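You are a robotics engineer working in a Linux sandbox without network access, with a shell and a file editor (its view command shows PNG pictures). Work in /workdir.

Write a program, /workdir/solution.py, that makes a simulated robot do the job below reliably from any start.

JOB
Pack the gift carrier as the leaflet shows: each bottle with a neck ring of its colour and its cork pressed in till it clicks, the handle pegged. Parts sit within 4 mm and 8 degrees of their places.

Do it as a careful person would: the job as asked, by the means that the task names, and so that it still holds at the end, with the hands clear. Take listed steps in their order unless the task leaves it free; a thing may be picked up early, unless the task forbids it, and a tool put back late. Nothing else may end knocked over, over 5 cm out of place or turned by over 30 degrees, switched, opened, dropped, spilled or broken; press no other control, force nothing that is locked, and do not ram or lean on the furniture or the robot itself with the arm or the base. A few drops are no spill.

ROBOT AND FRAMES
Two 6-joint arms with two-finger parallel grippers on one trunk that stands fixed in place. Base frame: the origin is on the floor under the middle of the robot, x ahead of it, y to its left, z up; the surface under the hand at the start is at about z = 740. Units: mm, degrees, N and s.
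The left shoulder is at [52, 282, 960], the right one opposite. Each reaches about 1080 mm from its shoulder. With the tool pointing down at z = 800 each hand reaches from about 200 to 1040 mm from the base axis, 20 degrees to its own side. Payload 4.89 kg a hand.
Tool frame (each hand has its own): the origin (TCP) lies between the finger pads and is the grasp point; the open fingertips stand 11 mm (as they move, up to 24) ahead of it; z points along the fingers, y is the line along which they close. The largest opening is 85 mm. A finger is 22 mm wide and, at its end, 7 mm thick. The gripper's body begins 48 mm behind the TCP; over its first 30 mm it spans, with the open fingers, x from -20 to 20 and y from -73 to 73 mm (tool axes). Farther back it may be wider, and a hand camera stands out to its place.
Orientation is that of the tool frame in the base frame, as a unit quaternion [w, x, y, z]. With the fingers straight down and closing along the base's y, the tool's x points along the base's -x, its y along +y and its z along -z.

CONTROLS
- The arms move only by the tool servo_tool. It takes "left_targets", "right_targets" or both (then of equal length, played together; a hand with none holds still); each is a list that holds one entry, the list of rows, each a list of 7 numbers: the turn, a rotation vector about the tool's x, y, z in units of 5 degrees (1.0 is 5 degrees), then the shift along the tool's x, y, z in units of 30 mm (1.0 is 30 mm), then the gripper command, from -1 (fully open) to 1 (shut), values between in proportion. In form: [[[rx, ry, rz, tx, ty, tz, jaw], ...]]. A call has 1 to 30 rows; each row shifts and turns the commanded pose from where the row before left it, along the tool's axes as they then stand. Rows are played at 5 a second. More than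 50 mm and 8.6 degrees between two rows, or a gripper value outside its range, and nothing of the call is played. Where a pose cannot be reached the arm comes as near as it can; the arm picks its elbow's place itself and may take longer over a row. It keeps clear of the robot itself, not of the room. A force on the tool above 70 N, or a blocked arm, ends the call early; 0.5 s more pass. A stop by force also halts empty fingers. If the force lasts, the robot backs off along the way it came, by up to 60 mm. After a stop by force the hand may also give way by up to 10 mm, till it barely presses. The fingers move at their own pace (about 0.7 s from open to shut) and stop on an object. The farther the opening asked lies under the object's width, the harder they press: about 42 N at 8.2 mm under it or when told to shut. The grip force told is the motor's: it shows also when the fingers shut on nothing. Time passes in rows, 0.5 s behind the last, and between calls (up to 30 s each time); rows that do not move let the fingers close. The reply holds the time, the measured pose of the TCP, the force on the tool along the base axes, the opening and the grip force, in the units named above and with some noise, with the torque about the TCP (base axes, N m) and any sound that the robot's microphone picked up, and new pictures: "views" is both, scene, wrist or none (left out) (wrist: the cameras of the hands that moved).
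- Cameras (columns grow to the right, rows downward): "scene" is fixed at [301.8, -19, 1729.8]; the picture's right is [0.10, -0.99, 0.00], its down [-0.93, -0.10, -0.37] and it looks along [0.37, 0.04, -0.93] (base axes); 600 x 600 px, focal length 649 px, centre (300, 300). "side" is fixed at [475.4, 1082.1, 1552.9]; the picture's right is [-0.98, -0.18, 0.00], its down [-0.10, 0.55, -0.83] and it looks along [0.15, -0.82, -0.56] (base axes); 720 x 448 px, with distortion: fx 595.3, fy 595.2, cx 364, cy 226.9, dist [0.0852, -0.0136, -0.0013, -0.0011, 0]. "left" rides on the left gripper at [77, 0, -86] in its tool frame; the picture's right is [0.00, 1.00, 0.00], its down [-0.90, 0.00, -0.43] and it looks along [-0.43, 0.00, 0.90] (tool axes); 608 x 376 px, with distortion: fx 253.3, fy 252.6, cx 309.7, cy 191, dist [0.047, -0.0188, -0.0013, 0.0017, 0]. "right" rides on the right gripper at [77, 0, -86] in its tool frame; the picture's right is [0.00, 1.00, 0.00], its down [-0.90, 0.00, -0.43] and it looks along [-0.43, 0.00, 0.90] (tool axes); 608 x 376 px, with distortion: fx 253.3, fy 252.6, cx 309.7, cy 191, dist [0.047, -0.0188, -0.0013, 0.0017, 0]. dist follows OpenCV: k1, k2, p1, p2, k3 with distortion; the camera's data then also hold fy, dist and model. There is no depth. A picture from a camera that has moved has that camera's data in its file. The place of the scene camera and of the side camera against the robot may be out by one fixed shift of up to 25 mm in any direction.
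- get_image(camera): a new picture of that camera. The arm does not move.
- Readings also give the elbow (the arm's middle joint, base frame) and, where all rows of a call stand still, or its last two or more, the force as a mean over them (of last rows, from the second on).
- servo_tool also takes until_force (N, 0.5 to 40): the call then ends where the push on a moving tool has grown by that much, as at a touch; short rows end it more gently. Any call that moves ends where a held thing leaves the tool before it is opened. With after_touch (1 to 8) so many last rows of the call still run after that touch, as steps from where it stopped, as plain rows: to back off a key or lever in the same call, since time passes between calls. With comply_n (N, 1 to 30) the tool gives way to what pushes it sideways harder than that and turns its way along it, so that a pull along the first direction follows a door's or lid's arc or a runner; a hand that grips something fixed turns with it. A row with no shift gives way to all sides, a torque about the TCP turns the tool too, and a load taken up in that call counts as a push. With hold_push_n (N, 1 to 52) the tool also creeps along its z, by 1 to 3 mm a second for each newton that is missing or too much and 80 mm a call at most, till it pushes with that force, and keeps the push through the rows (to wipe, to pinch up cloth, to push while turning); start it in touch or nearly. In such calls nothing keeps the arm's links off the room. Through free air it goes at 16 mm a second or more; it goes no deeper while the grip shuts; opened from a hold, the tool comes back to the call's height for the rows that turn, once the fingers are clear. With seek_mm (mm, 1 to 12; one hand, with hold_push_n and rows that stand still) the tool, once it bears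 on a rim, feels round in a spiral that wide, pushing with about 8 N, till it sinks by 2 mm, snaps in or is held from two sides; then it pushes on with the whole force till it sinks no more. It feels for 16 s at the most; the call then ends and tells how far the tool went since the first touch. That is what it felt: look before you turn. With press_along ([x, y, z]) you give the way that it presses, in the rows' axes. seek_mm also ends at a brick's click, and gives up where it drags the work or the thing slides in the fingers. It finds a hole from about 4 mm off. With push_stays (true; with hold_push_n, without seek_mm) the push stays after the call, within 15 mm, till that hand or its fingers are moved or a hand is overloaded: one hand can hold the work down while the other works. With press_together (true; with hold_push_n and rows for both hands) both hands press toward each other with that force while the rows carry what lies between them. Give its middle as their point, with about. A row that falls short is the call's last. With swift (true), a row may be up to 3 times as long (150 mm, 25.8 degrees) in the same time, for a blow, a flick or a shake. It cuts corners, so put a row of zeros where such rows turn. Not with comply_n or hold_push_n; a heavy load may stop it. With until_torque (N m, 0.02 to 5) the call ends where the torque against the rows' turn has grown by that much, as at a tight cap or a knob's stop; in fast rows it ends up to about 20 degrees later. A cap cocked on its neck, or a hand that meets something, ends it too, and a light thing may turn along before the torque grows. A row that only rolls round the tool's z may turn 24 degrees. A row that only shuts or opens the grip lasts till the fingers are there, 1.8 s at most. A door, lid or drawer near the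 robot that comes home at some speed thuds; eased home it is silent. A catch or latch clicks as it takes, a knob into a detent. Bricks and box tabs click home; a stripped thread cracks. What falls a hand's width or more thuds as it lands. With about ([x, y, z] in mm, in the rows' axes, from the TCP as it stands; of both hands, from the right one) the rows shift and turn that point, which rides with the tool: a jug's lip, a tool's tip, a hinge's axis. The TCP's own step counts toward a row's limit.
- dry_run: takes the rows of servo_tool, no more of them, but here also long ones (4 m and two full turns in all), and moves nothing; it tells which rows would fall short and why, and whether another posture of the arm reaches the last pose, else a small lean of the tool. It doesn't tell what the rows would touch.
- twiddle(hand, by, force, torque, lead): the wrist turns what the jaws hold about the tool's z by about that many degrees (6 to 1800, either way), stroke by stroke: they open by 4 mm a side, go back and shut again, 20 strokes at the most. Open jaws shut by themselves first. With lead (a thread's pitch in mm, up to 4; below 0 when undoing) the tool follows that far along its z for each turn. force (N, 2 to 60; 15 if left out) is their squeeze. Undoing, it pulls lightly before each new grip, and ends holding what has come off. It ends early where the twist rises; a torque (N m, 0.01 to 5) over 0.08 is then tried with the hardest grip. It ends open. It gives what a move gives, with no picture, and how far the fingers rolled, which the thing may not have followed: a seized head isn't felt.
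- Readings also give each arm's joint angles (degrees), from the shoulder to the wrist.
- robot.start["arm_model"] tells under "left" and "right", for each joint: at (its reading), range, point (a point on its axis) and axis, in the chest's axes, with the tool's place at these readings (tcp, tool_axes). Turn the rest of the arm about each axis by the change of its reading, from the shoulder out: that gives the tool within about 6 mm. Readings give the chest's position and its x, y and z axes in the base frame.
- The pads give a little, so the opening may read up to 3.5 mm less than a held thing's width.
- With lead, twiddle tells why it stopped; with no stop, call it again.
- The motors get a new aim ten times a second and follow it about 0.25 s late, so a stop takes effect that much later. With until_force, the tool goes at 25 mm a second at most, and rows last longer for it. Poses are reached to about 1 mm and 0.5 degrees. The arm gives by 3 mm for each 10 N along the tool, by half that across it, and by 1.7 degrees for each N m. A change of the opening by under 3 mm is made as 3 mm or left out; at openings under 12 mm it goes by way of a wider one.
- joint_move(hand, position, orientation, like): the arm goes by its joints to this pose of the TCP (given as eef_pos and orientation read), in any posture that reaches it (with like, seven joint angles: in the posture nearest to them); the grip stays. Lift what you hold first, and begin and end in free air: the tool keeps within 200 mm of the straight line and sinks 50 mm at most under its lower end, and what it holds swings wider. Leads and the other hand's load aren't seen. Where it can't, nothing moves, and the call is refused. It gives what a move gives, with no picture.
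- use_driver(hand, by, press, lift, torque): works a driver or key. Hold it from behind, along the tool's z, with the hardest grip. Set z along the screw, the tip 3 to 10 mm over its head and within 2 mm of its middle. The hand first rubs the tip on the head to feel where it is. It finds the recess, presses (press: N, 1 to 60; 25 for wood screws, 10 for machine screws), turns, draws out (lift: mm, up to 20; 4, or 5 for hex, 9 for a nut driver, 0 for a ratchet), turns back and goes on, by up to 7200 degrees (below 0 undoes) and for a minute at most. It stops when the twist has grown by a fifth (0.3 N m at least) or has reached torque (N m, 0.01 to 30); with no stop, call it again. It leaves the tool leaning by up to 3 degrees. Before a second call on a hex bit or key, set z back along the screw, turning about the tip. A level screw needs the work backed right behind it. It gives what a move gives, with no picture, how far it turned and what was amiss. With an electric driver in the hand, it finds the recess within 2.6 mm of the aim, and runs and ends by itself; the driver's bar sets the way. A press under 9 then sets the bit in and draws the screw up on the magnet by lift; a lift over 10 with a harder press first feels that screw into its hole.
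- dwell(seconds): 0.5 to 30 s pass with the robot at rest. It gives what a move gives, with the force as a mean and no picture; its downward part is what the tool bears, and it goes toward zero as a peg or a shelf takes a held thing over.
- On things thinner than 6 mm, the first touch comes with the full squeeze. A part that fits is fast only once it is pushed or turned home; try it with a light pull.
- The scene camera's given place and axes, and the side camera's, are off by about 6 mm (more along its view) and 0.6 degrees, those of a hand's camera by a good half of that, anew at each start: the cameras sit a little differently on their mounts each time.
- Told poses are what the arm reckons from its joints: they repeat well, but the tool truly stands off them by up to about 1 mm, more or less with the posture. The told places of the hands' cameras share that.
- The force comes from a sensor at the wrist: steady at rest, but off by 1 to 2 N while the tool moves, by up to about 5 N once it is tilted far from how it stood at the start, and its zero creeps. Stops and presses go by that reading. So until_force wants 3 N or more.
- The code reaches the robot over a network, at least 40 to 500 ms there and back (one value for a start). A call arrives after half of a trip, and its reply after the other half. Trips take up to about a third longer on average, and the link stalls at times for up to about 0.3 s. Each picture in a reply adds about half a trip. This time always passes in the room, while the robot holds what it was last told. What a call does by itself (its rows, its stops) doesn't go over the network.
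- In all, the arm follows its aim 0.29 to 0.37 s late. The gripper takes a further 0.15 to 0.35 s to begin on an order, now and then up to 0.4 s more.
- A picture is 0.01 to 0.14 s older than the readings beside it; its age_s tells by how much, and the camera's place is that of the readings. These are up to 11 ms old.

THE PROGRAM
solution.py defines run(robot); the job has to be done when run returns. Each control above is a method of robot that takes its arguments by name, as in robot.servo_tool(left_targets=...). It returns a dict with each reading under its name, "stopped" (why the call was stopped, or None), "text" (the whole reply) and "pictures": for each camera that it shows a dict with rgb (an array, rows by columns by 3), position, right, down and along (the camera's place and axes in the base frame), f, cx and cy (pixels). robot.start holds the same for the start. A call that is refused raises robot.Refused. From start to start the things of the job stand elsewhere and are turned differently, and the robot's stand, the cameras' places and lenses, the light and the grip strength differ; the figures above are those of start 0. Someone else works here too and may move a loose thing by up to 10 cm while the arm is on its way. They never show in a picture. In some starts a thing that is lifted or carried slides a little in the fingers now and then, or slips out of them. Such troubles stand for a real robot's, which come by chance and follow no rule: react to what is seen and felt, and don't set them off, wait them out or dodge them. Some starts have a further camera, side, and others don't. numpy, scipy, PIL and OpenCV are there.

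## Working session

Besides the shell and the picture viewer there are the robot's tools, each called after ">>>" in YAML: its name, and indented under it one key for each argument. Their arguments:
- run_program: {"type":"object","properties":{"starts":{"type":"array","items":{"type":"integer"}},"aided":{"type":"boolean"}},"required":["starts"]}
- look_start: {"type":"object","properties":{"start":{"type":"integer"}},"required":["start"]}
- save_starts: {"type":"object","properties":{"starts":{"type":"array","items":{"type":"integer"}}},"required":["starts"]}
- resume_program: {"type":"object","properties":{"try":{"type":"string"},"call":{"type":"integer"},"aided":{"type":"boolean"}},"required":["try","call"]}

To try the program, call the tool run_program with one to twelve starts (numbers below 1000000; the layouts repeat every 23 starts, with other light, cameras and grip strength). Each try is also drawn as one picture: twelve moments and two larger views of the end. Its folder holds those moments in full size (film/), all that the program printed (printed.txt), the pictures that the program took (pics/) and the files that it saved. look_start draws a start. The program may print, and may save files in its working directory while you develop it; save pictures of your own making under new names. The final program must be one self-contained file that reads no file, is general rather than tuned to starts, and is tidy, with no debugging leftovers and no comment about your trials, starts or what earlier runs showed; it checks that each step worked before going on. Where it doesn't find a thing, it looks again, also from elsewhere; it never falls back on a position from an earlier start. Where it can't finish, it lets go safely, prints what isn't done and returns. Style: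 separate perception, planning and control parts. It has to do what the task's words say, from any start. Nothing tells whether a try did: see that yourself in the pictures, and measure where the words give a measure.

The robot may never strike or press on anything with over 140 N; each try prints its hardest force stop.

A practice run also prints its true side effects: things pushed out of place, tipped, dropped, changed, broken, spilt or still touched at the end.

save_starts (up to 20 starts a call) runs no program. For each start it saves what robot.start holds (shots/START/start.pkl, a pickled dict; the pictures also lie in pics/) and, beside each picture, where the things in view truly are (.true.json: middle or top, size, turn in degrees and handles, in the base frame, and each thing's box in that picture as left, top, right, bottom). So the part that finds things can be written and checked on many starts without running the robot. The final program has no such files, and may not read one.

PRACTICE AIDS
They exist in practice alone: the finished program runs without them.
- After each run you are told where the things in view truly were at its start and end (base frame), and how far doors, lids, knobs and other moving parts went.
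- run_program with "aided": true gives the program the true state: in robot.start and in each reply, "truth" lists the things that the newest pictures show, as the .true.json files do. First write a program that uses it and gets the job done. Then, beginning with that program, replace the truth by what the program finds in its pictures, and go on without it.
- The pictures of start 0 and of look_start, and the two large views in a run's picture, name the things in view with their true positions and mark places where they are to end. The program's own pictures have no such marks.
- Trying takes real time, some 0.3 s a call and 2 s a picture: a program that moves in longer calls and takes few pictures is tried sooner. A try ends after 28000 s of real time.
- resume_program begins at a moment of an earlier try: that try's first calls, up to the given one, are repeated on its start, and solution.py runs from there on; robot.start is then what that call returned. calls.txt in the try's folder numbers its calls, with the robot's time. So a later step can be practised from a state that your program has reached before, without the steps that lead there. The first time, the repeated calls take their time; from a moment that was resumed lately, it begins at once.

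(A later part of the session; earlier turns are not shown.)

```bash
cd /workdir && wc -l src/*.py && cat src/a_geometry.py src/b_parts.py
```

```text
  196 src/a_geometry.py
  216 src/b_parts.py
  545 src/c_perception.py
  456 src/d_planning.py
   94 src/e_control.py
  214 src/f_job.py
 1721 total
"""Packs the gift carrier: two dividers, four bottles with rings and corks, the handle and its pegs.

Parts of this file: geometry, part models, perception, planning, control, and the job itself.
Units are mm, degrees and N. A pose is a 4 x 4 matrix; unless said otherwise it is in the base frame.
"""
import itertools
import re
from dataclasses import dataclass, replace
from functools import cached_property, lru_cache

import cv2
import numpy as np
from scipy import ndimage
from scipy.spatial import ConvexHull
from scipy.spatial.transform import Rotation, Slerp

# ======================================================================================
# Geometry
# ======================================================================================

UP = np.array([0.0, 0.0, 1.0])


def pose(position=(0, 0, 0), rotation=None):
    result = np.eye(4)
    result[:3, 3] = position
    if rotation is not None:
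        result[:3, :3] = rotation
    return result


def shift(x=0.0, y=0.0, z=0.0):
    return pose((x, y, z))


def turn(axis, degrees):
    i = "xyz".index(axis)
    j, k = (i + 1) % 3, (i + 2) % 3
    result = np.eye(4)
    result[j, j] = result[k, k] = np.cos(np.radians(degrees))
    result[k, j] = np.sin(np.radians(degrees))
    result[j, k] = -result[k, j]
    return result


def nudge(six):
    """The pose for a shift (three numbers) and a rotation vector in degrees (three more)."""
    return pose(six[:3], cv2.Rodrigues(np.radians(np.asarray(six[3:6], float)))[0])


def inverse(frame):
    return pose(-frame[:3, :3].T @ frame[:3, 3], frame[:3, :3].T)


def apply(frame, points):
    return np.asarray(points, float) @ frame[:3, :3].T + frame[:3, 3]


def moved(frame, offset):
    return pose(frame[:3, 3] + offset, frame[:3, :3])


def rotation_vector(frame):
    return Rotation.from_matrix(frame[:3, :3]).as_rotvec(degrees=True)


def between(a, b, share):
    """The pose that lies this share of the way from a to b."""
    step = inverse(a) @ b
    return a @ nudge(share * np.concatenate([step[:3, 3], rotation_vector(step)]))


def separation(a, b):
    """Distance and angle between two poses."""
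    return np.linalg.norm(a[:3, 3] - b[:3, 3]), np.linalg.norm(rotation_vector(inverse(a) @ b))


def heading(vector):
    return float(np.degrees(np.arctan2(vector[1], vector[0])))


def wrap(degrees):
    return (degrees + 180.0) % 360.0 - 180.0


def unit(vectors):
    vectors = np.asarray(vectors, float)
    return vectors / np.maximum(np.linalg.norm(vectors, axis=-1, keepdims=True), 1e-9)


def circle(radius, z=0.0, count=24):
    angles = np.linspace(0, 2 * np.pi, count, endpoint=False)
    return np.stack([radius * np.cos(angles), radius * np.sin(angles), np.full(count, z)], axis=1)


class Convex:
    """A convex body, given by its corners."""

    def __init__(self, corners):
        self.corners = np.asarray(corners, float)
        planes = np.unique(ConvexHull(self.corners).equations.round(5), axis=0)
        self.normals, self.offsets = planes[:, :3], planes[:, 3]
        self.middle = (self.corners.min(axis=0) + self.corners.max(axis=0)) / 2
        self.radius = np.linalg.norm(self.corners - self.middle, axis=1).max()

    def distance(self, points):
        """Never more than the true distance; below zero inside."""
        return (points @ self.normals.T + self.offsets).max(axis=-1)

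    def hides(self, points, eye, margin=-0.35):
        """Which of the points lie behind the body, grown by the margin, as seen from the eye."""
        at_points = points @ self.normals.T + self.offsets - margin
        rate = (self.normals @ eye + self.offsets - margin) - at_points
        crossing = -at_points / np.where(np.abs(rate) < 1e-9, 1e-9, rate)
        enter = np.where(rate <= -1e-9, crossing, 0.0).max(axis=1)
        leave = np.where(rate > -1e-9, crossing, 1.0).min(axis=1)
        return np.maximum(enter, 0.0) < np.minimum(leave, 1.0)


def box(xs, ys, zs):
    return Convex(list(itertools.product(xs, ys, zs)))


def lathe(profile, count=16):
    return Convex(np.vstack([circle(radius, z, count) for radius, z in profile]))


def samples_along(lines, spacing, end_gap=1.0):
    """Points and directions along polylines, leaving out their corners."""
    points, directions = [np.zeros((0, 3))], [np.zeros((0, 3))]
    for line in lines:
        line = np.asarray(line, float)
        for a, b in zip(line[:-1], line[1:]):
            span = np.linalg.norm(b - a) - 2 * end_gap
            count = max(1, int(round(span / spacing)))
            steps = end_gap + span * (np.arange(count) + 0.5) / count
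            points.append(a + steps[:, None] * unit(b - a))
            directions.append(np.tile(unit(b - a), (count, 1)))
    return np.vstack(points), np.vstack(directions)


def rounded(profile):
    """A profile of (radius, z) from corners (radius, z, rounding); the rounded corners are right angles."""
    corners, result = np.array(profile, float), []
    for index, (*corner, size) in enumerate(corners):
        back, on = (unit(corners[(index + step) % len(corners), :2] - corner) * size for step in (-1, 1))
        for angle in np.radians(np.linspace(0, 90, 5) if size else [0]):
            result.append(corner + back * (1 - np.sin(angle)) + on * (1 - np.cos(angle)))
    return result


def wall_surface(profile, spacing):
    """A wall round the z axis, in bands up its profile (radius, z): their lower rims, middles and outward normals."""
    corners = np.insert(np.array(profile, float), 1, 0, axis=1)
    joints = np.vstack([np.linspace(a, b, int(np.linalg.norm(b - a) / spacing) + 1, endpoint=False)
                        for a, b in zip(corners[:-1], corners[1:])] + [corners[-1:]])
    steps = np.diff(joints, axis=0)
    spins = Rotation.from_euler("z", np.arange(0, 360, 4)[:, None], degrees=True).as_matrix()
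    return [np.einsum("sij,pj->psi", spins, vectors)
            for vectors in (joints[:-1], joints[:-1] + steps / 2, np.cross((0, 1, 0), unit(steps)))]


class Shape:
    """A rigid thing: opaque convex bodies, solids (if more than those is in the way), and visible edges.

    lines are straight edges; rims (radius, z) and walls (profiles of radius, z) lie round the z axis.
    The walls of a thing of glass show only from the side.
    """

    def __init__(self, bodies, lines=(), rims=(), walls=(), solids=None, spacing=3.0, glass=False):
        self.bodies, self.solids, self.glass = bodies, solids or bodies, glass
        self.corners = np.vstack([body.corners for body in self.solids])
        self.middle = (self.corners.min(axis=0) + self.corners.max(axis=0)) / 2
        self.radius = np.linalg.norm(self.corners - self.middle, axis=1).max()
        self.walls = [wall_surface(profile, spacing) for profile in walls]
        self.points, self.directions = samples_along(lines, spacing)
        for radius, z in rims:
            points = circle(radius, z, max(12, int(2 * np.pi * radius / spacing)))
            self.points = np.vstack([self.points, points])
            self.directions = np.vstack([self.directions, unit(np.cross(UP, points))])

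    def hides(self, points, eye, margin=-0.35):
        return np.any([body.hides(points, eye, margin) for body in self.bodies], axis=0)

    def edges(self, eye):
        """The edge points, and their directions, that can be seen from the eye."""
        points, directions = [self.points], [self.directions]
        for rims, middles, normals in () if self.glass and unit(eye - self.middle)[2] > 0.75 else self.walls:
            facing = ((eye - middles) * normals).sum(axis=2) > 0
            flank, brow = facing != np.roll(facing, 1, axis=1), np.zeros_like(facing)
            brow[1:, ::2] = (facing[1:] != facing[:-1])[:, ::2]
            points += [middles[flank], rims[brow]]
            directions += [unit(np.cross(normals[flank], eye - middles[flank])), unit(np.cross(UP, rims[brow]))]
        points, directions = np.vstack(points), np.vstack(directions)
        seen = ~self.hides(points, eye)
        return points[seen], directions[seen]


# ======================================================================================
# Part models
# ======================================================================================

TABLE = 740.0
DOWN = pose(rotation=np.diag([-1.0, 1.0, -1.0]))
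PAD_LENGTH, PAD_HALF_WIDTH, PAD_THICKNESS = 37.5, 11.0, 6.6
CARRIER_FLOOR, CELL, RACK_TOP, BOARD_TOP = 8.0, 25.25, 17.5, 21.0
SIDES = (-1, 1)


@dataclass(eq=False)
class Kind:
    """A kind of thing. Its origin is the middle of its underside, as it sits in the finished carrier.

    tilts are the angles about its y axis at which it can rest on the table. The fingers close along that
    axis, onto the points (x, z) of contact, which lie width apart.
    """
    name: str
    shape: Shape
    colours: tuple
    tilts: tuple = (0,)
    is_round: bool = False
    width: float = 0.0
    contact: np.ndarray = None

    @cached_property
    def rests(self):
        """Its pose at each of the tilts, on a level plane through the origin and with its middle over that."""
        frames = [turn("y", tilt) for tilt in self.tilts]
        return [shift(-frame[0, 2] * self.shape.middle[2], 0, -apply(frame, self.shape.corners)[:, 2].min()) @ frame
                for frame in frames]

    def symmetries(self):
        return np.array([turn("z", yaw) for yaw in range(0, 360, 15 if self.is_round else 180)])

    def yaws(self, rest, step):
        """The headings at which it looks different when it rests like this."""
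        if self.is_round:
            return [0.0] if abs(rest[2, 2]) > 0.9 else np.arange(0.0, 360.0, step)
        return np.arange(-90.0, 90.0, step)


def rectangle(half_x, half_y, z):
    return [(i * half_x, j * half_y, z) for i, j in ((1, 1), (-1, 1), (-1, -1), (1, -1), (1, 1))]


def hole(x, y, z, radius):
    points = circle(radius, z, 10) + (x, y, 0)
    return np.vstack([points, points[:1]])


def grid(xs, zs):
    return np.array(list(itertools.product(xs, zs)), float)


def carrier_shape():
    """The handle runs along x, through the slots in the ears of the two gables."""
    half = [(55, 0), (55, 56), (18, 112), (18, 165), (15, 172), (8, 176)]
    outline = half + [(-y, z) for y, z in reversed(half)]
    bodies, lines = [box((-48, 48), (-48, 48), (0, CARRIER_FLOOR))], []
    for side in SIDES:
        faces = (48 * side, 58 * side)
        bodies += [Convex([(x, k * y, z) for x in faces for k in SIDES for y, z in part])
                   for part in (half[:3], half[3:])]
        bodies += [box(faces, (-18, 18), (110, 152.2)), box((-49, 49), (48 * side, 55 * side), (0, 49.7))]
        bodies += [box(faces, (8.5 * k, 18 * k), (150, 166)) for k in SIDES]
        lines += [[(faces[0], y, z) for y, z in outline[1:-1]], [(faces[1], y, z) for y, z in outline]]
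        lines += [[(x, y, z) for y, z in ((-8.5, 152.2), (8.5, 152.2), (8.5, 165), (-8.5, 165), (-8.5, 152.2))]
                  for x in faces]
        lines += [[(-48, y * side, 49.7), (48, y * side, 49.7)] for y in (48, 55)]
    return Shape(bodies, lines)


def divider_shape(slot_up):
    mouth, closed = (52, 0) if slot_up else (0, 52)
    outline = [(-2.8, 26), (-2.8, mouth), (-47.5, mouth), (-47.5, closed),
               (47.5, closed), (47.5, mouth), (2.8, mouth), (2.8, 26), (-2.8, 26)]
    bodies = [box((2.8 * side, 47.5 * side), (-2.5, 2.5), (0, 52)) for side in SIDES]
    lines = [[(x, 2.5 * side, z) for x, z in outline] for side in SIDES]
    lines += [[(x, -2.5, z), (x, 2.5, z)] for x, z in outline[1:7]]
    return Shape(bodies + [box((-4, 4), (-2.5, 2.5), (26, closed))], lines, spacing=2.0)


def bar_shape():
    corners = [(x * i, y * j, 6 + z * k) for x, y, z in ((73, 8, 6), (81, 6.5, 4.5))
               for i in SIDES for j in SIDES for k in SIDES]
    lines = [[(-73, 8 * j, 6 + 6 * k), (73, 8 * j, 6 + 6 * k)] for j in SIDES for k in SIDES]
    lines += [[(81 * i, 6.5 * j, 6 + 4.5 * k) for j, k in ((1, 1), (-1, 1), (-1, -1), (1, -1), (1, 1))]
              for i in SIDES]
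    return Shape([Convex(corners)], lines + [hole(66 * i, 0, 12, 3.5) for i in SIDES], spacing=2.0)


def ring_shape():
    profile = rounded([(13, 0, 0), (16, 0, 2), (16, 12, 2), (10.3, 12, 1), (10.3, 0, 1), (13, 0, 0)])
    rims = [circle(radius, z, 16) for radius, z in profile[1:-1:2]]
    bodies = [Convex([rim[j] for rim in rims for j in (i - 1, i)]) for i in range(16)]
    return Shape(bodies, walls=[profile], spacing=2.0)


def stopper_shape(shank, tip, neck, head, top, edge):
    """A head of that radius between the heights neck and top, on a shank that tapers to its tip."""
    stem = [(tip - 0.5, 0), (tip, 0), (shank, 4), (shank, neck)]
    cap = rounded([(head - 2.5, neck, 0), (head, neck, edge), (head, top, edge), (head - 2.5, top, 0)])
    return Shape([lathe(stem + [(shank, neck + 1)]), lathe(cap[::2])], walls=[stem, cap], spacing=1.5)


def bottle_shape():
    """The drink inside and the rim of the mouth show; the rest of the glass hardly does."""
    drink = [(19.4, 5), (19.4, 68), (19.1, 73), (18.2, 77.5), (16.5, 81.5), (14, 85)]
    glass = [lathe([(21, 0), (21, 76), (16.5, 86), (9, 91)]), lathe([(9, 89), (9, 120)])]
    return Shape([lathe(drink)], rims=[(9.2, 90.4), (8.9, 120), (6, 120)], solids=glass, spacing=2.0, glass=True,
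                 walls=[[(19.4, 10), (19.4, 70)], [(9, 92), (9, 119)]])


def slab_shape(half_x, half_y, top, marks=()):
    lines = [rectangle(half_x, half_y, z) for z in (0, top)]
    return Shape([box((-half_x, half_x), (-half_y, half_y), (0, top))], lines + list(marks))


def leaflet_shape():
    """A sheet that leans back along x, on a prop."""
    face = [(152, -211, 263), (0, -211, 3), (0, 211, 3), (152, 211, 263)]
    return Shape([Convex(face + [(150, 211 * side, 0) for side in SIDES])], [face], spacing=8.0)


CORK_HOLES = [(x, -22.25) for x in (-75, -25, 25, 75)]
PEG_HOLES = [(x, 25.5) for x in (-25, 25)]
BOARD_MARKS = [hole(x, y, BOARD_TOP, 6.5) for x, y in CORK_HOLES] + [hole(x, y, BOARD_TOP, 3.7) for x, y in PEG_HOLES]
DIVIDER_CONTACT = grid([x for x in range(-47, 48) if abs(x) > 2], np.arange(0.5, 52))

LEAFLET = Kind("leaflet", leaflet_shape(), ("paper",))
CARRIER = Kind("carrier", carrier_shape(), ("light wood",))
BOARD = Kind("board", slab_shape(97.5, 44, BOARD_TOP, BOARD_MARKS), ("light wood",))
RACK = Kind("rack", slab_shape(58, 38, RACK_TOP), ("wood",))
LOWER_DIVIDER = Kind("slot-up divider", divider_shape(True), ("dark wood",), width=5, contact=DIVIDER_CONTACT)
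UPPER_DIVIDER = Kind("slot-down divider", divider_shape(False), ("dark wood",), width=5, contact=DIVIDER_CONTACT)
BOTTLE = Kind("bottle", bottle_shape(), ("red", "yellow"), is_round=True, width=18,
              contact=grid([0], np.arange(94.5, 120)))
RING = Kind("ring", ring_shape(), ("red", "yellow"), is_round=True, width=32, contact=grid([0], np.arange(0.5, 12)))
CORK = Kind("cork", stopper_shape(5.8, 4.5, 14, 12, 26, 2.1), ("dark wood",), (0, 64, 90, 180), is_round=True,
            width=24, contact=grid([0], np.arange(14.5, 26)))
BAR = Kind("handle bar", bar_shape(), ("dark wood",), width=16,
           contact=grid(np.arange(-72.5, 73), np.arange(0.5, 12)))
PEG = Kind("peg", stopper_shape(3, 2, 16.5, 7, 27, 1.0), ("brass",), (0, 73, 90, 180), is_round=True,
           width=14, contact=grid([0], np.arange(17, 27)))
RACK_SEATS = [shift(0, 22 * side, 6) for side in SIDES]


def finger_tip(width):
    """How far the fingertips stand ahead of the TCP at this opening."""
    return np.sqrt(57.5 ** 2 - (width / 2 - 5.7) ** 2) - 33.0


@lru_cache(maxsize=None)
def gripper_shape(width):
    """The fingers with their links and the palm, in the tool frame; the lines are the edges of the pads."""
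    tip, inner, outer = finger_tip(width), width / 2, width / 2 + PAD_THICKNESS
    heel, front = tip - PAD_LENGTH, PAD_HALF_WIDTH
    elbow = np.array([62 + 0.15 * width, -61 - 0.27 * width])
    plates = [(front, [(inner, tip), (outer, tip), (inner, heel), (outer, heel)]),
              (9, [(outer, tip - 5), (inner + 12.5, tip - 7), (inner + 12.5, heel - 4), (outer, heel - 4)]),
              (19.5, [(inner, heel), (inner + 13, heel), (4, -75), (22, -85)]),
              (14, [(inner + 12, heel), (inner + 30, heel - 4), elbow, elbow - (2, 10), (40, -95), (25, -70)])]
    bodies = [Convex([(k * x, side * y, z) for k in SIDES for y, z in outline])
              for x, outline in plates for side in SIDES]
    bodies.append(Convex([(k * 20, side * y, z) for k in SIDES for side in SIDES
                          for y, z in ((18, -48), (42, -80), (42, -104))]))
    lines = [[(front, inner + 1.5, tip - 3), (front, inner + 1.5, heel + 1.5)],
             [(front, outer, tip - 1), (front, outer, heel + 1.5)],
             [(front, inner + 1.5, heel), (front, outer, heel)],
             [(8, inner, tip + 0.1), (-8, inner, tip + 0.1)],
             [(-front, inner + 0.1, tip - 4), (-front, inner + 0.1, heel + 1.5)]]
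    return Shape(bodies, [np.array(line) * (1, side, 1) for line in lines for side in SIDES], spacing=1.0)


HAND_FITTINGS = [box((-57, -30), (-17, 17), (-121, -83)), box((63, 102), (-15, 15), (-118, -83)),
                 Convex([(x, 14 * side, z) for side in SIDES for x, z in ((36, -118), (36, -132), (72, -100), (78, -115))]),
                 lathe([(38, -102), (38, -150)]), lathe([(48, -150), (48, -200)])]


@dataclass(eq=False)
class Thing:
    """A thing in the scene. Its seat is its pose on its holder (a thing or a hand), else in the base frame."""
    kind: Kind
    colour: str
    seat: np.ndarray = None
    holder: object = None
    last_pose: np.ndarray = None
    is_home: bool = False

    @property
    def is_found(self):
        return self.seat is not None and (not isinstance(self.holder, Thing) or self.holder.is_found)

    @property
    def pose(self):
        return self.seat if self.holder is None else self.holder.pose @ self.seat

    @property
    def middle(self):
        return apply(self.pose, self.kind.shape.middle)

    def put(self, frame, holder=None):
        self.holder = holder
        self.seat = frame if holder is None else inverse(holder.pose) @ frame

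    def turn_as_before(self):
        """Of the poses in which it looks alike, takes the one that is nearest to its last."""
        if self.last_pose is not None and self.kind is not BOARD and not self.kind.is_round:
            self.put(min(self.pose @ self.kind.symmetries(), key=lambda frame: separation(self.last_pose, frame)[1]))

    def __str__(self):
        return f"{self.colour} {self.kind.name}" if len(self.kind.colours) > 1 else self.kind.name
```

```bash
cd /workdir && cat src/c_perception.py
```

```text
# ======================================================================================
# Perception
# ======================================================================================

CAMERA_MOUNT = shift(77, 0, -86) @ turn("y", -25.5) @ turn("z", 90)

# Least warmth (log red over blue, against the table's) and range of hue (0 yellow to 1 red).
COLOURS = {"yellow": (0.5, -0.3, 0.34), "brass": (0.5, 0.05, 0.48), "light wood": (0.5, 0.27, 0.56),
           "dark wood": (0.36, 0.42, 0.76), "wood": (0.4, 0.27, 0.76), "red": (0.28, 0.72, 1.8),
           "paper": (0.17, -0.2, 1.0)}

# How far a pose may be off before it is fitted: shifts along and turns about x, y and z.
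ON_TABLE = (8, 8, 0.3, 0.05, 0.05, 8)
ON_TABLE_WIDE = (22, 22, 0.3, 0.05, 0.05, 16)
HELD = (0.6, 0.3, 0.3, 0.15, 0.3, 0.15)
SLID = (7, 0.3, 8, 0.15, 8, 0.15)
PLAY = {BOTTLE: (2, 2, 0.15, 0.2, 0.2, 0.1), RING: (2.5, 2.5, 0.5, 0.3, 0.3, 0.1), BAR: (4, 0.4, 0.3, 0.1, 0.1, 0.2)}
LEAST_PLAY = (0.8, 0.8, 0.3, 0.3, 0.1, 0.3)


class Camera:
    """A hand camera: its lens, and its true place on the tool as far as it is known."""

    def __init__(self, picture):
        self.mount = CAMERA_MOUNT
        self.focal = np.array([picture["f"], picture.get("fy", picture["f"])], float)
        self.centre = np.array([picture["cx"], picture["cy"]], float) - 0.5
        self.size = picture["rgb"].shape[1::-1]
        matrix = np.array([[self.focal[0], 0, self.centre[0]], [0, self.focal[1], self.centre[1]], [0, 0, 1]])
        distortion = np.array(picture.get("dist", np.zeros(5)), float)
        self.maps = cv2.initUndistortRectifyMap(matrix, distortion, None, matrix, self.size, cv2.CV_32FC1)
        self.outside = np.any([(m < 1) | (m > size - 2) for m, size in zip(self.maps, self.size)], axis=0)

    def pixels(self, points):
        return points[..., :2] / np.maximum(points[..., 2:], 1.0) * self.focal + self.centre

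    def silhouette(self, bodies, frame):
        """The pixels that these bodies cover when they have this pose in the camera's frame."""
        mask = np.zeros(self.size[::-1], np.uint8)
        for body in bodies:
            corners = apply(frame, body.corners)
            front, back = corners[corners[:, 2] > 15], corners[corners[:, 2] <= 15]
            if len(front):
                way = back[None] - front[:, None]
                cuts = front[:, None] + way * (15 - front[:, None, 2:]) / way[..., 2:]
                outline = np.round(4 * self.pixels(np.vstack([front, cuts.reshape(-1, 3)]))).astype(np.int32)
                cv2.fillConvexPoly(mask, cv2.convexHull(outline), 1, shift=2)
        return mask > 0


def grown(mask, pixels):
    disc = cv2.getStructuringElement(cv2.MORPH_ELLIPSE, (2 * pixels + 1, 2 * pixels + 1))
    return cv2.dilate(mask.astype(np.uint8), disc) > 0


class View:
    """One picture of a hand camera, freed of distortion, with the tool's pose and opening."""

    def __init__(self, camera, rgb, tool, width):
        self.camera, self.tool, self.gripper = camera, tool, gripper_shape(round(min(width, 86.0), 1))
        straight = cv2.remap(rgb.astype(np.float32), *camera.maps, cv2.INTER_CUBIC, borderMode=cv2.BORDER_REPLICATE)
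        self.image = cv2.GaussianBlur(straight, (0, 0), 0.7).clip(0)
        self.evidences = {}

    @property
    def pose(self):
        return self.tool @ self.camera.mount

    def project(self, points):
        return self.camera.pixels(apply(inverse(self.pose), points))

    def silhouette(self, things):
        masks = [self.camera.silhouette(thing.kind.shape.bodies, inverse(self.pose) @ thing.pose) for thing in things]
        return np.any(masks, axis=0) if masks else np.zeros_like(self.camera.outside)

    @cached_property
    def blind(self):
        fingers = self.camera.silhouette(self.gripper.bodies, inverse(self.camera.mount))
        return grown(fingers, 4) | self.camera.outside

    def free(self, things):
        """The pixels that neither the fingers nor these things take up."""
        return ~(self.blind | grown(self.silhouette(things), 2))

    @cached_property
    def tones(self):
        """Warmth, hue and brightness of each pixel, measured against the table, which is the coolest large thing."""
        logs = np.log(self.image + 8)
        warmth = logs[..., 0] - logs[..., 2]
        table = ~self.blind & (warmth < np.percentile(warmth[~self.blind], 10) + 0.2)
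        logs = logs - np.median(logs[table], axis=0)
        warmth = logs[..., 0] - logs[..., 2]
        return warmth, (logs[..., 0] - logs[..., 1]) / np.maximum(warmth, 0.1), logs[..., 1]

    def evidence(self, colour):
        """Per pixel: 1 where it has this colour, -1 where it is bare table, a little below 0 elsewhere."""
        if colour not in self.evidences:
            warmth, hue, brightness = self.tones
            least, low, high = COLOURS[colour]
            match = np.clip((warmth - least) / 0.16 + 0.5, 0, 1) * (hue > low) * (hue < high)
            if colour == "paper":
                match = match * (brightness > -0.5) * (warmth < 0.75)
            bare = np.clip((0.28 - warmth) / 0.12, 0, 1)
            self.evidences[colour] = (match - (1 - match) * (0.3 + 0.7 * bare)).astype(np.float32)
        return self.evidences[colour]

    def in_line(self, thing, others):
        """Those of the others that lie near the line of sight to the thing, before or behind it."""
        eye = self.pose[:3, 3]
        sight = unit(thing.middle - eye)
        return [other for other in others if other is not thing and np.linalg.norm(np.cross(other.middle - eye, sight))
                < other.kind.shape.radius + thing.kind.shape.radius + 8]

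    def edges(self, thing, others):
        """The edge points of the thing that nothing hides, with their directions and their share of all."""
        frame, eye = thing.pose, self.pose[:3, 3]
        points, directions = thing.kind.shape.edges(apply(inverse(frame), eye))
        points, directions = apply(frame, points), directions @ frame[:3, :3].T
        pixels = self.project(points)
        seen = np.all((pixels > 6) & (pixels < np.array(self.camera.size) - 7), axis=1)
        blockers = [(other.kind.shape, other.pose, -0.35) for other in self.in_line(thing, others)]
        for shape, place, margin in [(self.gripper, self.tool, 1.0)] + blockers:
            local = inverse(place)
            seen[seen] = ~shape.hides(apply(local, points[seen]), apply(local, eye), margin)
        return points[seen], directions[seen], seen.sum() / max(len(seen), 1)

    @cached_property
    def gradients(self):
        return [cv2.Sobel(self.image, -1, *order) / 8 for order in ((1, 0), (0, 1))]

    def contrast(self, pixels, along):
        """From 0 to 1: how clear an edge that runs along these directions the picture has at these pixels."""
        right, down = (cv2.remap(gradient, pixels.astype(np.float32), None, cv2.INTER_LINEAR)
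                       for gradient in self.gradients)
        across, lengthwise = (np.linalg.norm(right * x[:, None] + down * y[:, None], axis=-1)
                              for x, y in ((-along[:, 1], along[:, 0]), along.T))
        strength = (across - lengthwise).clip(0)
        return strength / (strength + 8)

    def match(self, points, directions, reach):
        """For edge points in the camera's frame: the nearest edge in the picture, its normal and its weight."""
        start = self.camera.pixels(points)
        along = self.camera.pixels(points + 0.5 * directions) - start
        long_enough, along = np.linalg.norm(along, axis=1) > 0.04, unit(along)
        normals = along[:, ::-1] * (-1, 1)
        steps = np.arange(-reach - 1, reach + 1.01, 0.25)
        profile = 0
        for beside in (-1, 0, 1):
            spots = ((start + beside * along)[:, None] + steps[:, None] * normals[:, None]).astype(np.float32)
            profile = profile + cv2.remap(self.image, spots, None, cv2.INTER_CUBIC, borderMode=cv2.BORDER_REPLICATE) / 3
        slope = np.linalg.norm(profile[:, 4:] - profile[:, :-4], axis=2)
        before, here, after, steps = slope[:, :-4], slope[:, 2:-2], slope[:, 4:], steps[4:-4]
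        peaks = here * ((here >= slope[:, 1:-3]) & (here > slope[:, 3:-1]) & (here > 4))
        best = np.arange(len(points)), np.argmax(np.sqrt(peaks) * np.exp(-0.5 * (steps / reach) ** 2), axis=1)
        bend = np.minimum(before[best] - 2 * here[best] + after[best], -1e-6)
        offsets = steps[best[1]] + np.clip(0.25 * (before[best] - after[best]) / bend, -0.3, 0.3)
        return start + offsets[:, None] * normals, normals, np.minimum(peaks[best] / 16, 1) * long_enough


# ---- Fitting models to the edges in pictures ----

@dataclass
class Sighting:
    """Edge points seen in a view. place(values) is their frame in the camera's; it depends on these unknowns."""
    view: View
    points: np.ndarray
    directions: np.ndarray
    place: object
    unknowns: list

    def match(self, values, reach):
        frame = self.place(values)
        self.targets, self.normals, self.weights = self.view.match(
            apply(frame, self.points), self.directions @ frame[:3, :3].T, reach)

    def pixels(self, values):
        return self.view.camera.pixels(apply(self.place(values), self.points))

    def errors(self, values):
        return ((self.pixels(values) - self.targets) * self.normals).sum(axis=1)

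    def contrast(self, changes):
        """The contrast summed over the edge points, for each of these changes of their frame."""
        frame, camera, every = self.place(np.zeros(6)), self.view.camera, len(self.points) // 120 + 1
        points, frames = self.points[::every], (frame @ changes).astype(np.float32)
        steps = camera.pixels(apply(frame, points + self.directions[::every])) - camera.pixels(apply(frame, points))
        pixels = camera.pixels(points.astype(np.float32) @ frames[:, :3, :3].swapaxes(1, 2) + frames[:, None, :3, 3])
        lengths = every * np.linalg.norm(steps, axis=1)
        return self.view.contrast(pixels, unit(steps).astype(np.float32)) @ lengths, lengths.sum()


def support(sightings, values):
    """How well the edge points lie on edges of the pictures, from 0 to 1."""
    shares = [np.zeros(3)]
    for sighting in sightings:
        sighting.match(values, 2.0)
        shares.append(sighting.weights * np.exp(-(sighting.errors(values) / 0.8) ** 2))
    return float(np.concatenate(shares).mean())


def adjust(sightings, sigmas, reaches, start=None):
    """Robust least squares over the unknowns; the edges are sought anew within each of the reaches (pixels)."""
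    sigmas = np.asarray(sigmas, float)
    values = np.zeros(len(sigmas)) if start is None else np.array(start, float)
    for reach in reaches:
        slopes = []
        for sighting in sightings:
            sighting.match(values, reach)
            errors = sighting.errors(values)
            trials = values + 0.01 * np.eye(len(values))[sighting.unknowns]
            slopes.append(np.stack([(sighting.errors(trial) - errors) / 0.01 for trial in trials], axis=1))
        for _ in range(3):
            normal, gradient = np.diag(sigmas ** -2), values / sigmas ** 2
            for sighting, slope in zip(sightings, slopes):
                errors = sighting.errors(values)
                weights = sighting.weights / (1 + (3 * errors / reach) ** 2) ** 2
                normal[np.ix_(sighting.unknowns, sighting.unknowns)] += slope.T @ (slope * weights[:, None])
                gradient[sighting.unknowns] += slope.T @ (weights * errors)
            values = values - np.linalg.solve(normal, gradient)
    return values


def scan(sightings, sigmas):
    """Tries a grid of shifts and turns within the sigmas. Returns the one that lays the points best on edges."""
    rates = np.max([[np.linalg.norm(sighting.pixels(trial) - sighting.pixels(0 * trial), axis=1).mean()
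                     for trial in np.eye(6)] for sighting in sightings], axis=0) + 1e-3
    step = 0.7
    while np.prod(2 * (sigmas * rates // step) + 1) > 5000:
        step *= 1.1
    trials = np.array(list(itertools.product(*[np.arange(-count, count + 1) for count in sigmas * rates // step])))
    trials *= step / rates
    changes = np.tile(np.eye(4), (len(trials), 1, 1))
    changes[:, :3, :3], changes[:, :3, 3] = Rotation.from_rotvec(trials[:, 3:], degrees=True).as_matrix(), trials[:, :3]
    contrasts, lengths = zip(*[sighting.contrast(changes) for sighting in sightings])
    return trials[np.argmax(sum(contrasts) / sum(lengths) - 0.02 * ((trials / sigmas) ** 2).sum(axis=1))]


def fit(group, views, others, sigmas, axes=None):
    """Moves the first thing of a group, which holds the others, onto its edges. Returns the support."""
    thing = group[0]
    pivot = pose(thing.middle) if axes is None else axes
    sightings = []
    for view, member in itertools.product(views, group):
        points, directions, _ = view.edges(member, others + group)
        if len(points) >= 4:
            sightings.append(Sighting(view, apply(inverse(pivot), points), directions @ pivot[:3, :3],
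                                      lambda values, seen=inverse(view.pose) @ pivot: seen @ nudge(values), list(range(6))))
    if not sightings:
        return 0.0
    values = adjust(sightings, sigmas, (2, 1.5, 1.5), scan(sightings, np.array(sigmas)))
    thing.put(pivot @ nudge(values) @ inverse(pivot) @ thing.pose, thing.holder)
    return support(sightings, values)


def finger_sighting(view, first):
    """The edges of the pads, for the six unknowns of the camera's mount from this one on."""
    shape, mount = view.gripper, view.camera.mount
    return Sighting(view, shape.points, shape.directions,
                    lambda values: inverse(mount @ nudge(values[first:first + 6])), list(range(first, first + 6)))


def seat_camera(views):
    """Finds roughly where a camera sits on its tool, from the fingers in its pictures."""
    sightings = [finger_sighting(view, 0) for view in views]
    starts = itertools.product(range(-8, 9, 2), range(-8, 9, 2), range(-12, 13, 4), [0], [0], [0])
    results = [adjust(sightings, (6, 6, 9, 0.01, 0.01, 0.01), (4, 2), start) for start in starts]
    camera = views[0].camera
    camera.mount = camera.mount @ nudge(max(results, key=lambda values: support(sightings, values)))


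def calibrate(views, marks, things):
    """Refines the cameras' mounts and the poses of the marks, which are things on the table, all together."""
    cameras = list(dict.fromkeys(view.camera for view in views))
    sigmas = [1.5, 1.5, 1.5, 0.5, 0.5, 0.5] * len(cameras) + list(ON_TABLE) * len(marks)
    sightings = []
    for view in views:
        own, jitter = 6 * cameras.index(view.camera), len(sigmas)
        sigmas += [0.4, 0.4, 0.4, 0.04, 0.04, 0.04]
        sightings.append(finger_sighting(view, own))
        for index, mark in enumerate(marks, len(cameras)):
            points, directions, _ = view.edges(mark, things)
            blocks = [slice(first, first + 6) for first in (own, jitter, 6 * index)]

            def place(values, eye=view.pose, middle=pose(mark.middle), blocks=blocks):
                return inverse(eye @ nudge(values[blocks[0]] + values[blocks[1]])) @ middle @ nudge(values[blocks[2]])

            if len(points) >= 20:
                unknowns = [i for block in blocks for i in range(block.start, block.stop)]
                sightings.append(Sighting(view, points - mark.middle, directions, place, unknowns))
    values = adjust(sightings, sigmas, (4, 3, 2, 1.5, 1.5)).reshape(-1, 6)
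    for camera, change in zip(cameras, values):
        camera.mount = camera.mount @ nudge(change)
    for mark, change in zip(marks, values[len(cameras):]):
        mark.put(pose(mark.middle) @ nudge(change) @ pose(-mark.middle) @ mark.pose)


# ---- Finding things by colour and outline ----

def coloured_bodies(kind):
    """The bodies that show the kind's colour: the shank of a cork does not."""
    return kind.shape.bodies[1:] if kind is CORK else kind.shape.bodies


def cross_sections(group, cell):
    """Level cuts through a group that stands at the origin, as (height, picture with rows along y)."""
    placed = [(body, member.pose) for member in group for body in coloured_bodies(member.kind)]
    corners = np.vstack([apply(frame, body.corners) for body, frame in placed])
    half = int(np.hypot(corners[:, 0], corners[:, 1]).max() / cell) + 6
    xs, ys = np.meshgrid(*[cell * np.arange(-half, half + 1)] * 2)
    low, high = corners[:, 2].min(), corners[:, 2].max()
    for share in (0.1, 0.9) if high - low < 15 else (0.05, 0.25, 0.55, 0.85):
        points = np.stack([xs, ys, np.full(xs.shape, low + share * (high - low))], axis=-1)
        distance = np.min([body.distance(apply(inverse(frame), points)) for body, frame in placed], axis=0)
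        yield points[0, 0, 2], np.clip(0.5 - distance / cell, 0, 1).astype(np.float32)


def level_grid(cell):
    """Points at table height over all the area that the hands can work in, in rows along y."""
    return np.stack(np.broadcast_arrays(*np.meshgrid(np.arange(150, 1250, cell), np.arange(-750, 750, cell)), TABLE), axis=-1)


def fused(views, pictures, masks, points):
    """What the pictures, one for each view, show at these points on average; only where the masks allow."""
    total = sum(cv2.remap(np.dstack([picture * mask, mask]).astype(np.float32),
                          view.project(points).astype(np.float32), None, cv2.INTER_LINEAR)
                for view, picture, mask in zip(views, pictures, masks))
    return total[..., 0] / (total[..., 1] + 0.3)


def table_top(views):
    """The room over the table, as a body: the hull of the largest bare patch."""
    points = level_grid(5.0)
    bare = fused(views, [view.tones[0] < 0.15 for view in views], [~view.blind for view in views], points) > 0.4
    labels = ndimage.label(ndimage.binary_opening(bare, iterations=2))[0]
    patch = points[labels == 1 + np.argmax(np.bincount(labels[bare], minlength=2)[1:])]
    outline = patch[ConvexHull(patch[:, :2]).vertices]
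    return Convex(np.vstack([outline - 500 * UP, outline + 500 * UP]))


def likely_poses(group, views, known, table, count):
    """The poses on the table at which the group's cross sections match the colours seen best."""
    thing, rest = group[0], group[0].pose
    radius = thing.kind.shape.radius
    cell = 2.0 if radius < 30 else 2.5 if radius < 150 else 6.0
    points, layers = level_grid(cell), []
    pictures, masks = [view.evidence(thing.colour) for view in views], [view.free(known) for view in views]
    for height, section in cross_sections(group, cell):
        band = cv2.dilate(section, cv2.getStructuringElement(cv2.MORPH_ELLIPSE, (9, 9))) - section
        layers.append((fused(views, pictures, masks, points + height * UP),
                       section / section.sum() - 0.5 * band / band.sum()))
    best, best_yaw = np.full(points.shape[:2], -np.inf), np.zeros(points.shape[:2])
    for yaw in thing.kind.yaws(rest, np.clip(300 / radius, 4, 20)):
        score = 0
        for seen, kernel in layers:
            spin = cv2.getRotationMatrix2D(((len(kernel) - 1) / 2,) * 2, -yaw, 1)
            score = score + cv2.filter2D(seen, -1, cv2.warpAffine(kernel, spin, kernel.shape),
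                                         borderType=cv2.BORDER_CONSTANT) / len(layers)
        best_yaw[score > best] = yaw
        best = np.maximum(best, score)
    peaks = (best == ndimage.maximum_filter(best, int(radius / cell) | 1)) & (best > 0.1)
    peaks[peaks] = table.distance(points[peaks]) < -15 - radius / 4
    order = np.argsort(-best[peaks])[:count]
    return [pose(point) @ turn("z", yaw) @ rest for point, yaw in zip(points[peaks][order], best_yaw[peaks][order])]


def agreement(group, views, others):
    """How well the group's outline fits its colour in the pictures (0 to 1), and in how many it shows."""
    total, seen = 0.0, 0.0
    for view in views:
        inside = np.any([view.camera.silhouette(coloured_bodies(member.kind), inverse(view.pose) @ member.pose)
                         for member in group], axis=0)
        if inside.any():
            free = view.free([other for other in view.in_line(group[0], others) if other not in group])
            band = grown(inside, 5) & ~grown(view.silhouette(group), 1) & free
            evidence = view.evidence(group[0].colour)
            share = (inside & free).sum() / inside.sum()
            if share > 0.2 and band.any():
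                total += share * ((evidence[inside & free].mean() + 1) / 2 - evidence[band].clip(0).mean())
                seen += share
    return total / max(seen, 1e-6), seen


@dataclass
class Finding:
    """A fitted pose: the support that its edges have, how well its colour agrees, and in how many views it shows."""
    pose: np.ndarray
    edges: float
    colour: float
    seen: float

    @property
    def merit(self):
        return self.colour + 0.6 * self.edges if self.seen else 1.7 * self.edges


# ---- The scene ----

INVENTORY = [(LEAFLET, 1), (CARRIER, 1), (BOARD, 1), (RACK, 1), (BOTTLE, 2), (BAR, 1), (RING, 2), (CORK, 4), (PEG, 2)]
LEAST_AGREEMENT, LEAST_SUPPORT, SURE_MERIT = 0.42, 0.42, 1.0


class Scene:
    """All the things of the job, and the means to find them and to keep their poses true."""

    def __init__(self):
        self.inventory = [Thing(kind, colour) for kind, count in INVENTORY for colour in kind.colours
                          for _ in range(count)]
        self.carrier, self.rack, self.table = self.of(CARRIER)[0], self.of(RACK)[0], None
        self.inventory += [Thing(kind, "dark wood", seat, self.rack)
                           for kind, seat in zip((LOWER_DIVIDER, UPPER_DIVIDER), RACK_SEATS)]

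    @property
    def things(self):
        return [thing for thing in self.inventory if thing.is_found]

    @property
    def missing(self):
        return [thing for thing in self.inventory if thing.seat is None]

    def of(self, kind):
        return [thing for thing in self.inventory if thing.kind is kind]

    def without(self, *left_out):
        return [thing for thing in self.things if thing not in left_out]

    def group(self, thing):
        """The thing with the dividers that stand in it."""
        return [thing] + [other for other in self.inventory if other.holder is thing is self.rack]

    def forget(self, thing):
        thing.last_pose, thing.seat, thing.holder = thing.pose, None, None

    def try_pose(self, thing, frame, views, sigmas):
        """Fits a thing on the table from this pose on. Returns the outcome."""
        thing.put(frame)
        edges = fit(self.group(thing), views, self.things, sigmas)
        return Finding(thing.pose, edges, *agreement(self.group(thing), views, self.things))

    def best_pose(self, thing, frame, views):
        """The best fit on the table near this pose; in doubt it seeks wider, and tries how else the thing can lie."""
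        findings = [self.try_pose(thing, frame, views, ON_TABLE)]
        if findings[0].merit < SURE_MERIT:
            findings.append(self.try_pose(thing, frame, views, ON_TABLE_WIDE))
        best = max(findings, key=lambda finding: finding.merit)
        if thing.kind is BOARD:
            findings.append(self.try_pose(thing, best.pose @ turn("z", 180), views, ON_TABLE))
        elif len(thing.kind.rests) > 1 and best.colour > 0.25 and (best.edges < 0.6 or best.pose[2, 2] < 0.9):
            spot = shift(*apply(best.pose, thing.kind.shape.middle)[:2], TABLE) @ turn("z", heading(frame[:3, 1]) - 90)
            near = sorted(views, key=lambda view: np.linalg.norm(view.pose[:3, 3] - spot[:3, 3]))[:4]
            others = [self.try_pose(thing, spot @ turn("z", yaw) @ rest, near, ON_TABLE[:5] + (16,))
                      for rest in thing.kind.rests for yaw in thing.kind.yaws(rest, 30)]
            findings += [self.try_pose(thing, other.pose, views, ON_TABLE)
                         for other in sorted(others, key=lambda finding: -finding.merit)[:3]]
        return max(findings, key=lambda finding: finding.merit)

    def search(self, views, wanted=None):
        """Looks in the views for the things that are missing, the large ones first."""
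        for _, alike in itertools.groupby(wanted or self.missing, lambda thing: (thing.kind, thing.colour)):
            alike, known, frames = list(alike), self.things, []
            first = alike[0]
            for rest in first.kind.rests:
                if abs(rest[2, 2]) > 0.9 or first.kind.shape.radius > 30:
                    first.put(rest)
                    frames += [frame for frame in likely_poses(self.group(first), views, known, self.table, len(alike) + 1)
                               if all(separation(frame, other)[0] > 30 for other in frames)]
            findings = [self.best_pose(first, frame, views) for frame in frames]
            first.seat = None
            for finding in sorted(findings, key=lambda finding: -finding.merit):
                if alike:
                    alike[0].put(finding.pose)
                    colour, seen = agreement(self.group(alike[0]), views, self.things)
                    if colour > LEAST_AGREEMENT and seen > 0.7:
                        alike.pop(0).turn_as_before()
                    else:
                        alike[0].seat = None

    def first_survey(self, views):
        """Calibrates the cameras on the fingers, the carrier and the board, and finds everything else."""
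        for camera in dict.fromkeys(view.camera for view in views):
            seat_camera([view for view in views if view.camera is camera][:2])
        self.table = table_top(views)
        self.search(views, self.missing[:3])
        marks = [thing for thing in self.things if thing.kind is not LEAFLET]
        for _ in range(2):
            calibrate(views, marks, self.things)
        self.search(views)

    def tell_dividers_apart(self, views):
        """Decides which of the dividers in the rack has its slot upward. Returns how clear the case is."""
        dividers, merits = self.group(self.rack)[1:], []
        for seats in (RACK_SEATS, RACK_SEATS[::-1]):
            for divider, seat in zip(dividers, seats):
                divider.seat = seat
            edges = sum(fit([divider], views, self.things, (1.5, 1.5, 0.15, 0.3, 0.3, 0.5)) for divider in dividers)
            merits.append((edges, [divider.seat for divider in dividers]))
        for divider, seat in zip(dividers, max(merits, key=lambda merit: merit[0])[1]):
            divider.seat = seat
        return abs(merits[0][0] - merits[1][0])

    def shows(self, thing, view):
        """Whether enough of the thing lies open to the view to tell where it is."""
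        return view.edges(thing, self.things)[2] > 0.3

    def locate(self, thing, view):
        """Fits a thing that stands on the table anew. Returns whether it is still there."""
        thing.last_pose = thing.pose
        if not self.shows(thing, view):
            return True
        finding = self.best_pose(thing, thing.pose, [view])
        is_there = finding.edges > LEAST_SUPPORT or finding.colour > LEAST_AGREEMENT and thing is not self.carrier
        thing.put(finding.pose if is_there else thing.last_pose)
        return is_there

    def refit(self, thing, view):
        """Fits a thing anew, after what it sits in. Returns whether that which stands on the table is still there."""
        if thing.holder is None:
            return self.locate(thing, view)
        if not self.refit(thing.holder, view):
            return False
        if self.shows(thing, view):
            fit([thing], [view], self.things, PLAY.get(thing.kind, LEAST_PLAY), thing.pose @ pose(thing.kind.shape.middle))
        return True

    def review(self, view):
        """Forgets the place of each thing on the table that this view shows to be gone."""
        for thing in self.things:
            if thing.holder is None and thing.kind is not LEAFLET:
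                colour, seen = agreement(self.group(thing), [view], self.things)
                near = np.linalg.norm(thing.middle - view.pose[:3, 3]) < 420
                if near and seen > 0.8 and colour < 0.2 and not self.locate(thing, view):
                    self.forget(thing)

    def fit_in_hand(self, thing, view):
        """Finds how a thing sits between the fingers. Returns whether it has slid."""
        if not self.shows(thing, view):
            return False
        pads = view.tool @ shift(z=finger_tip(thing.kind.width) - 6)
        steady = fit([thing], [view], self.things, HELD, pads)
        seat = thing.seat
        if fit([thing], [view], self.things, SLID, pads) > steady + 0.15:
            return True
        thing.seat = seat
        return False
```

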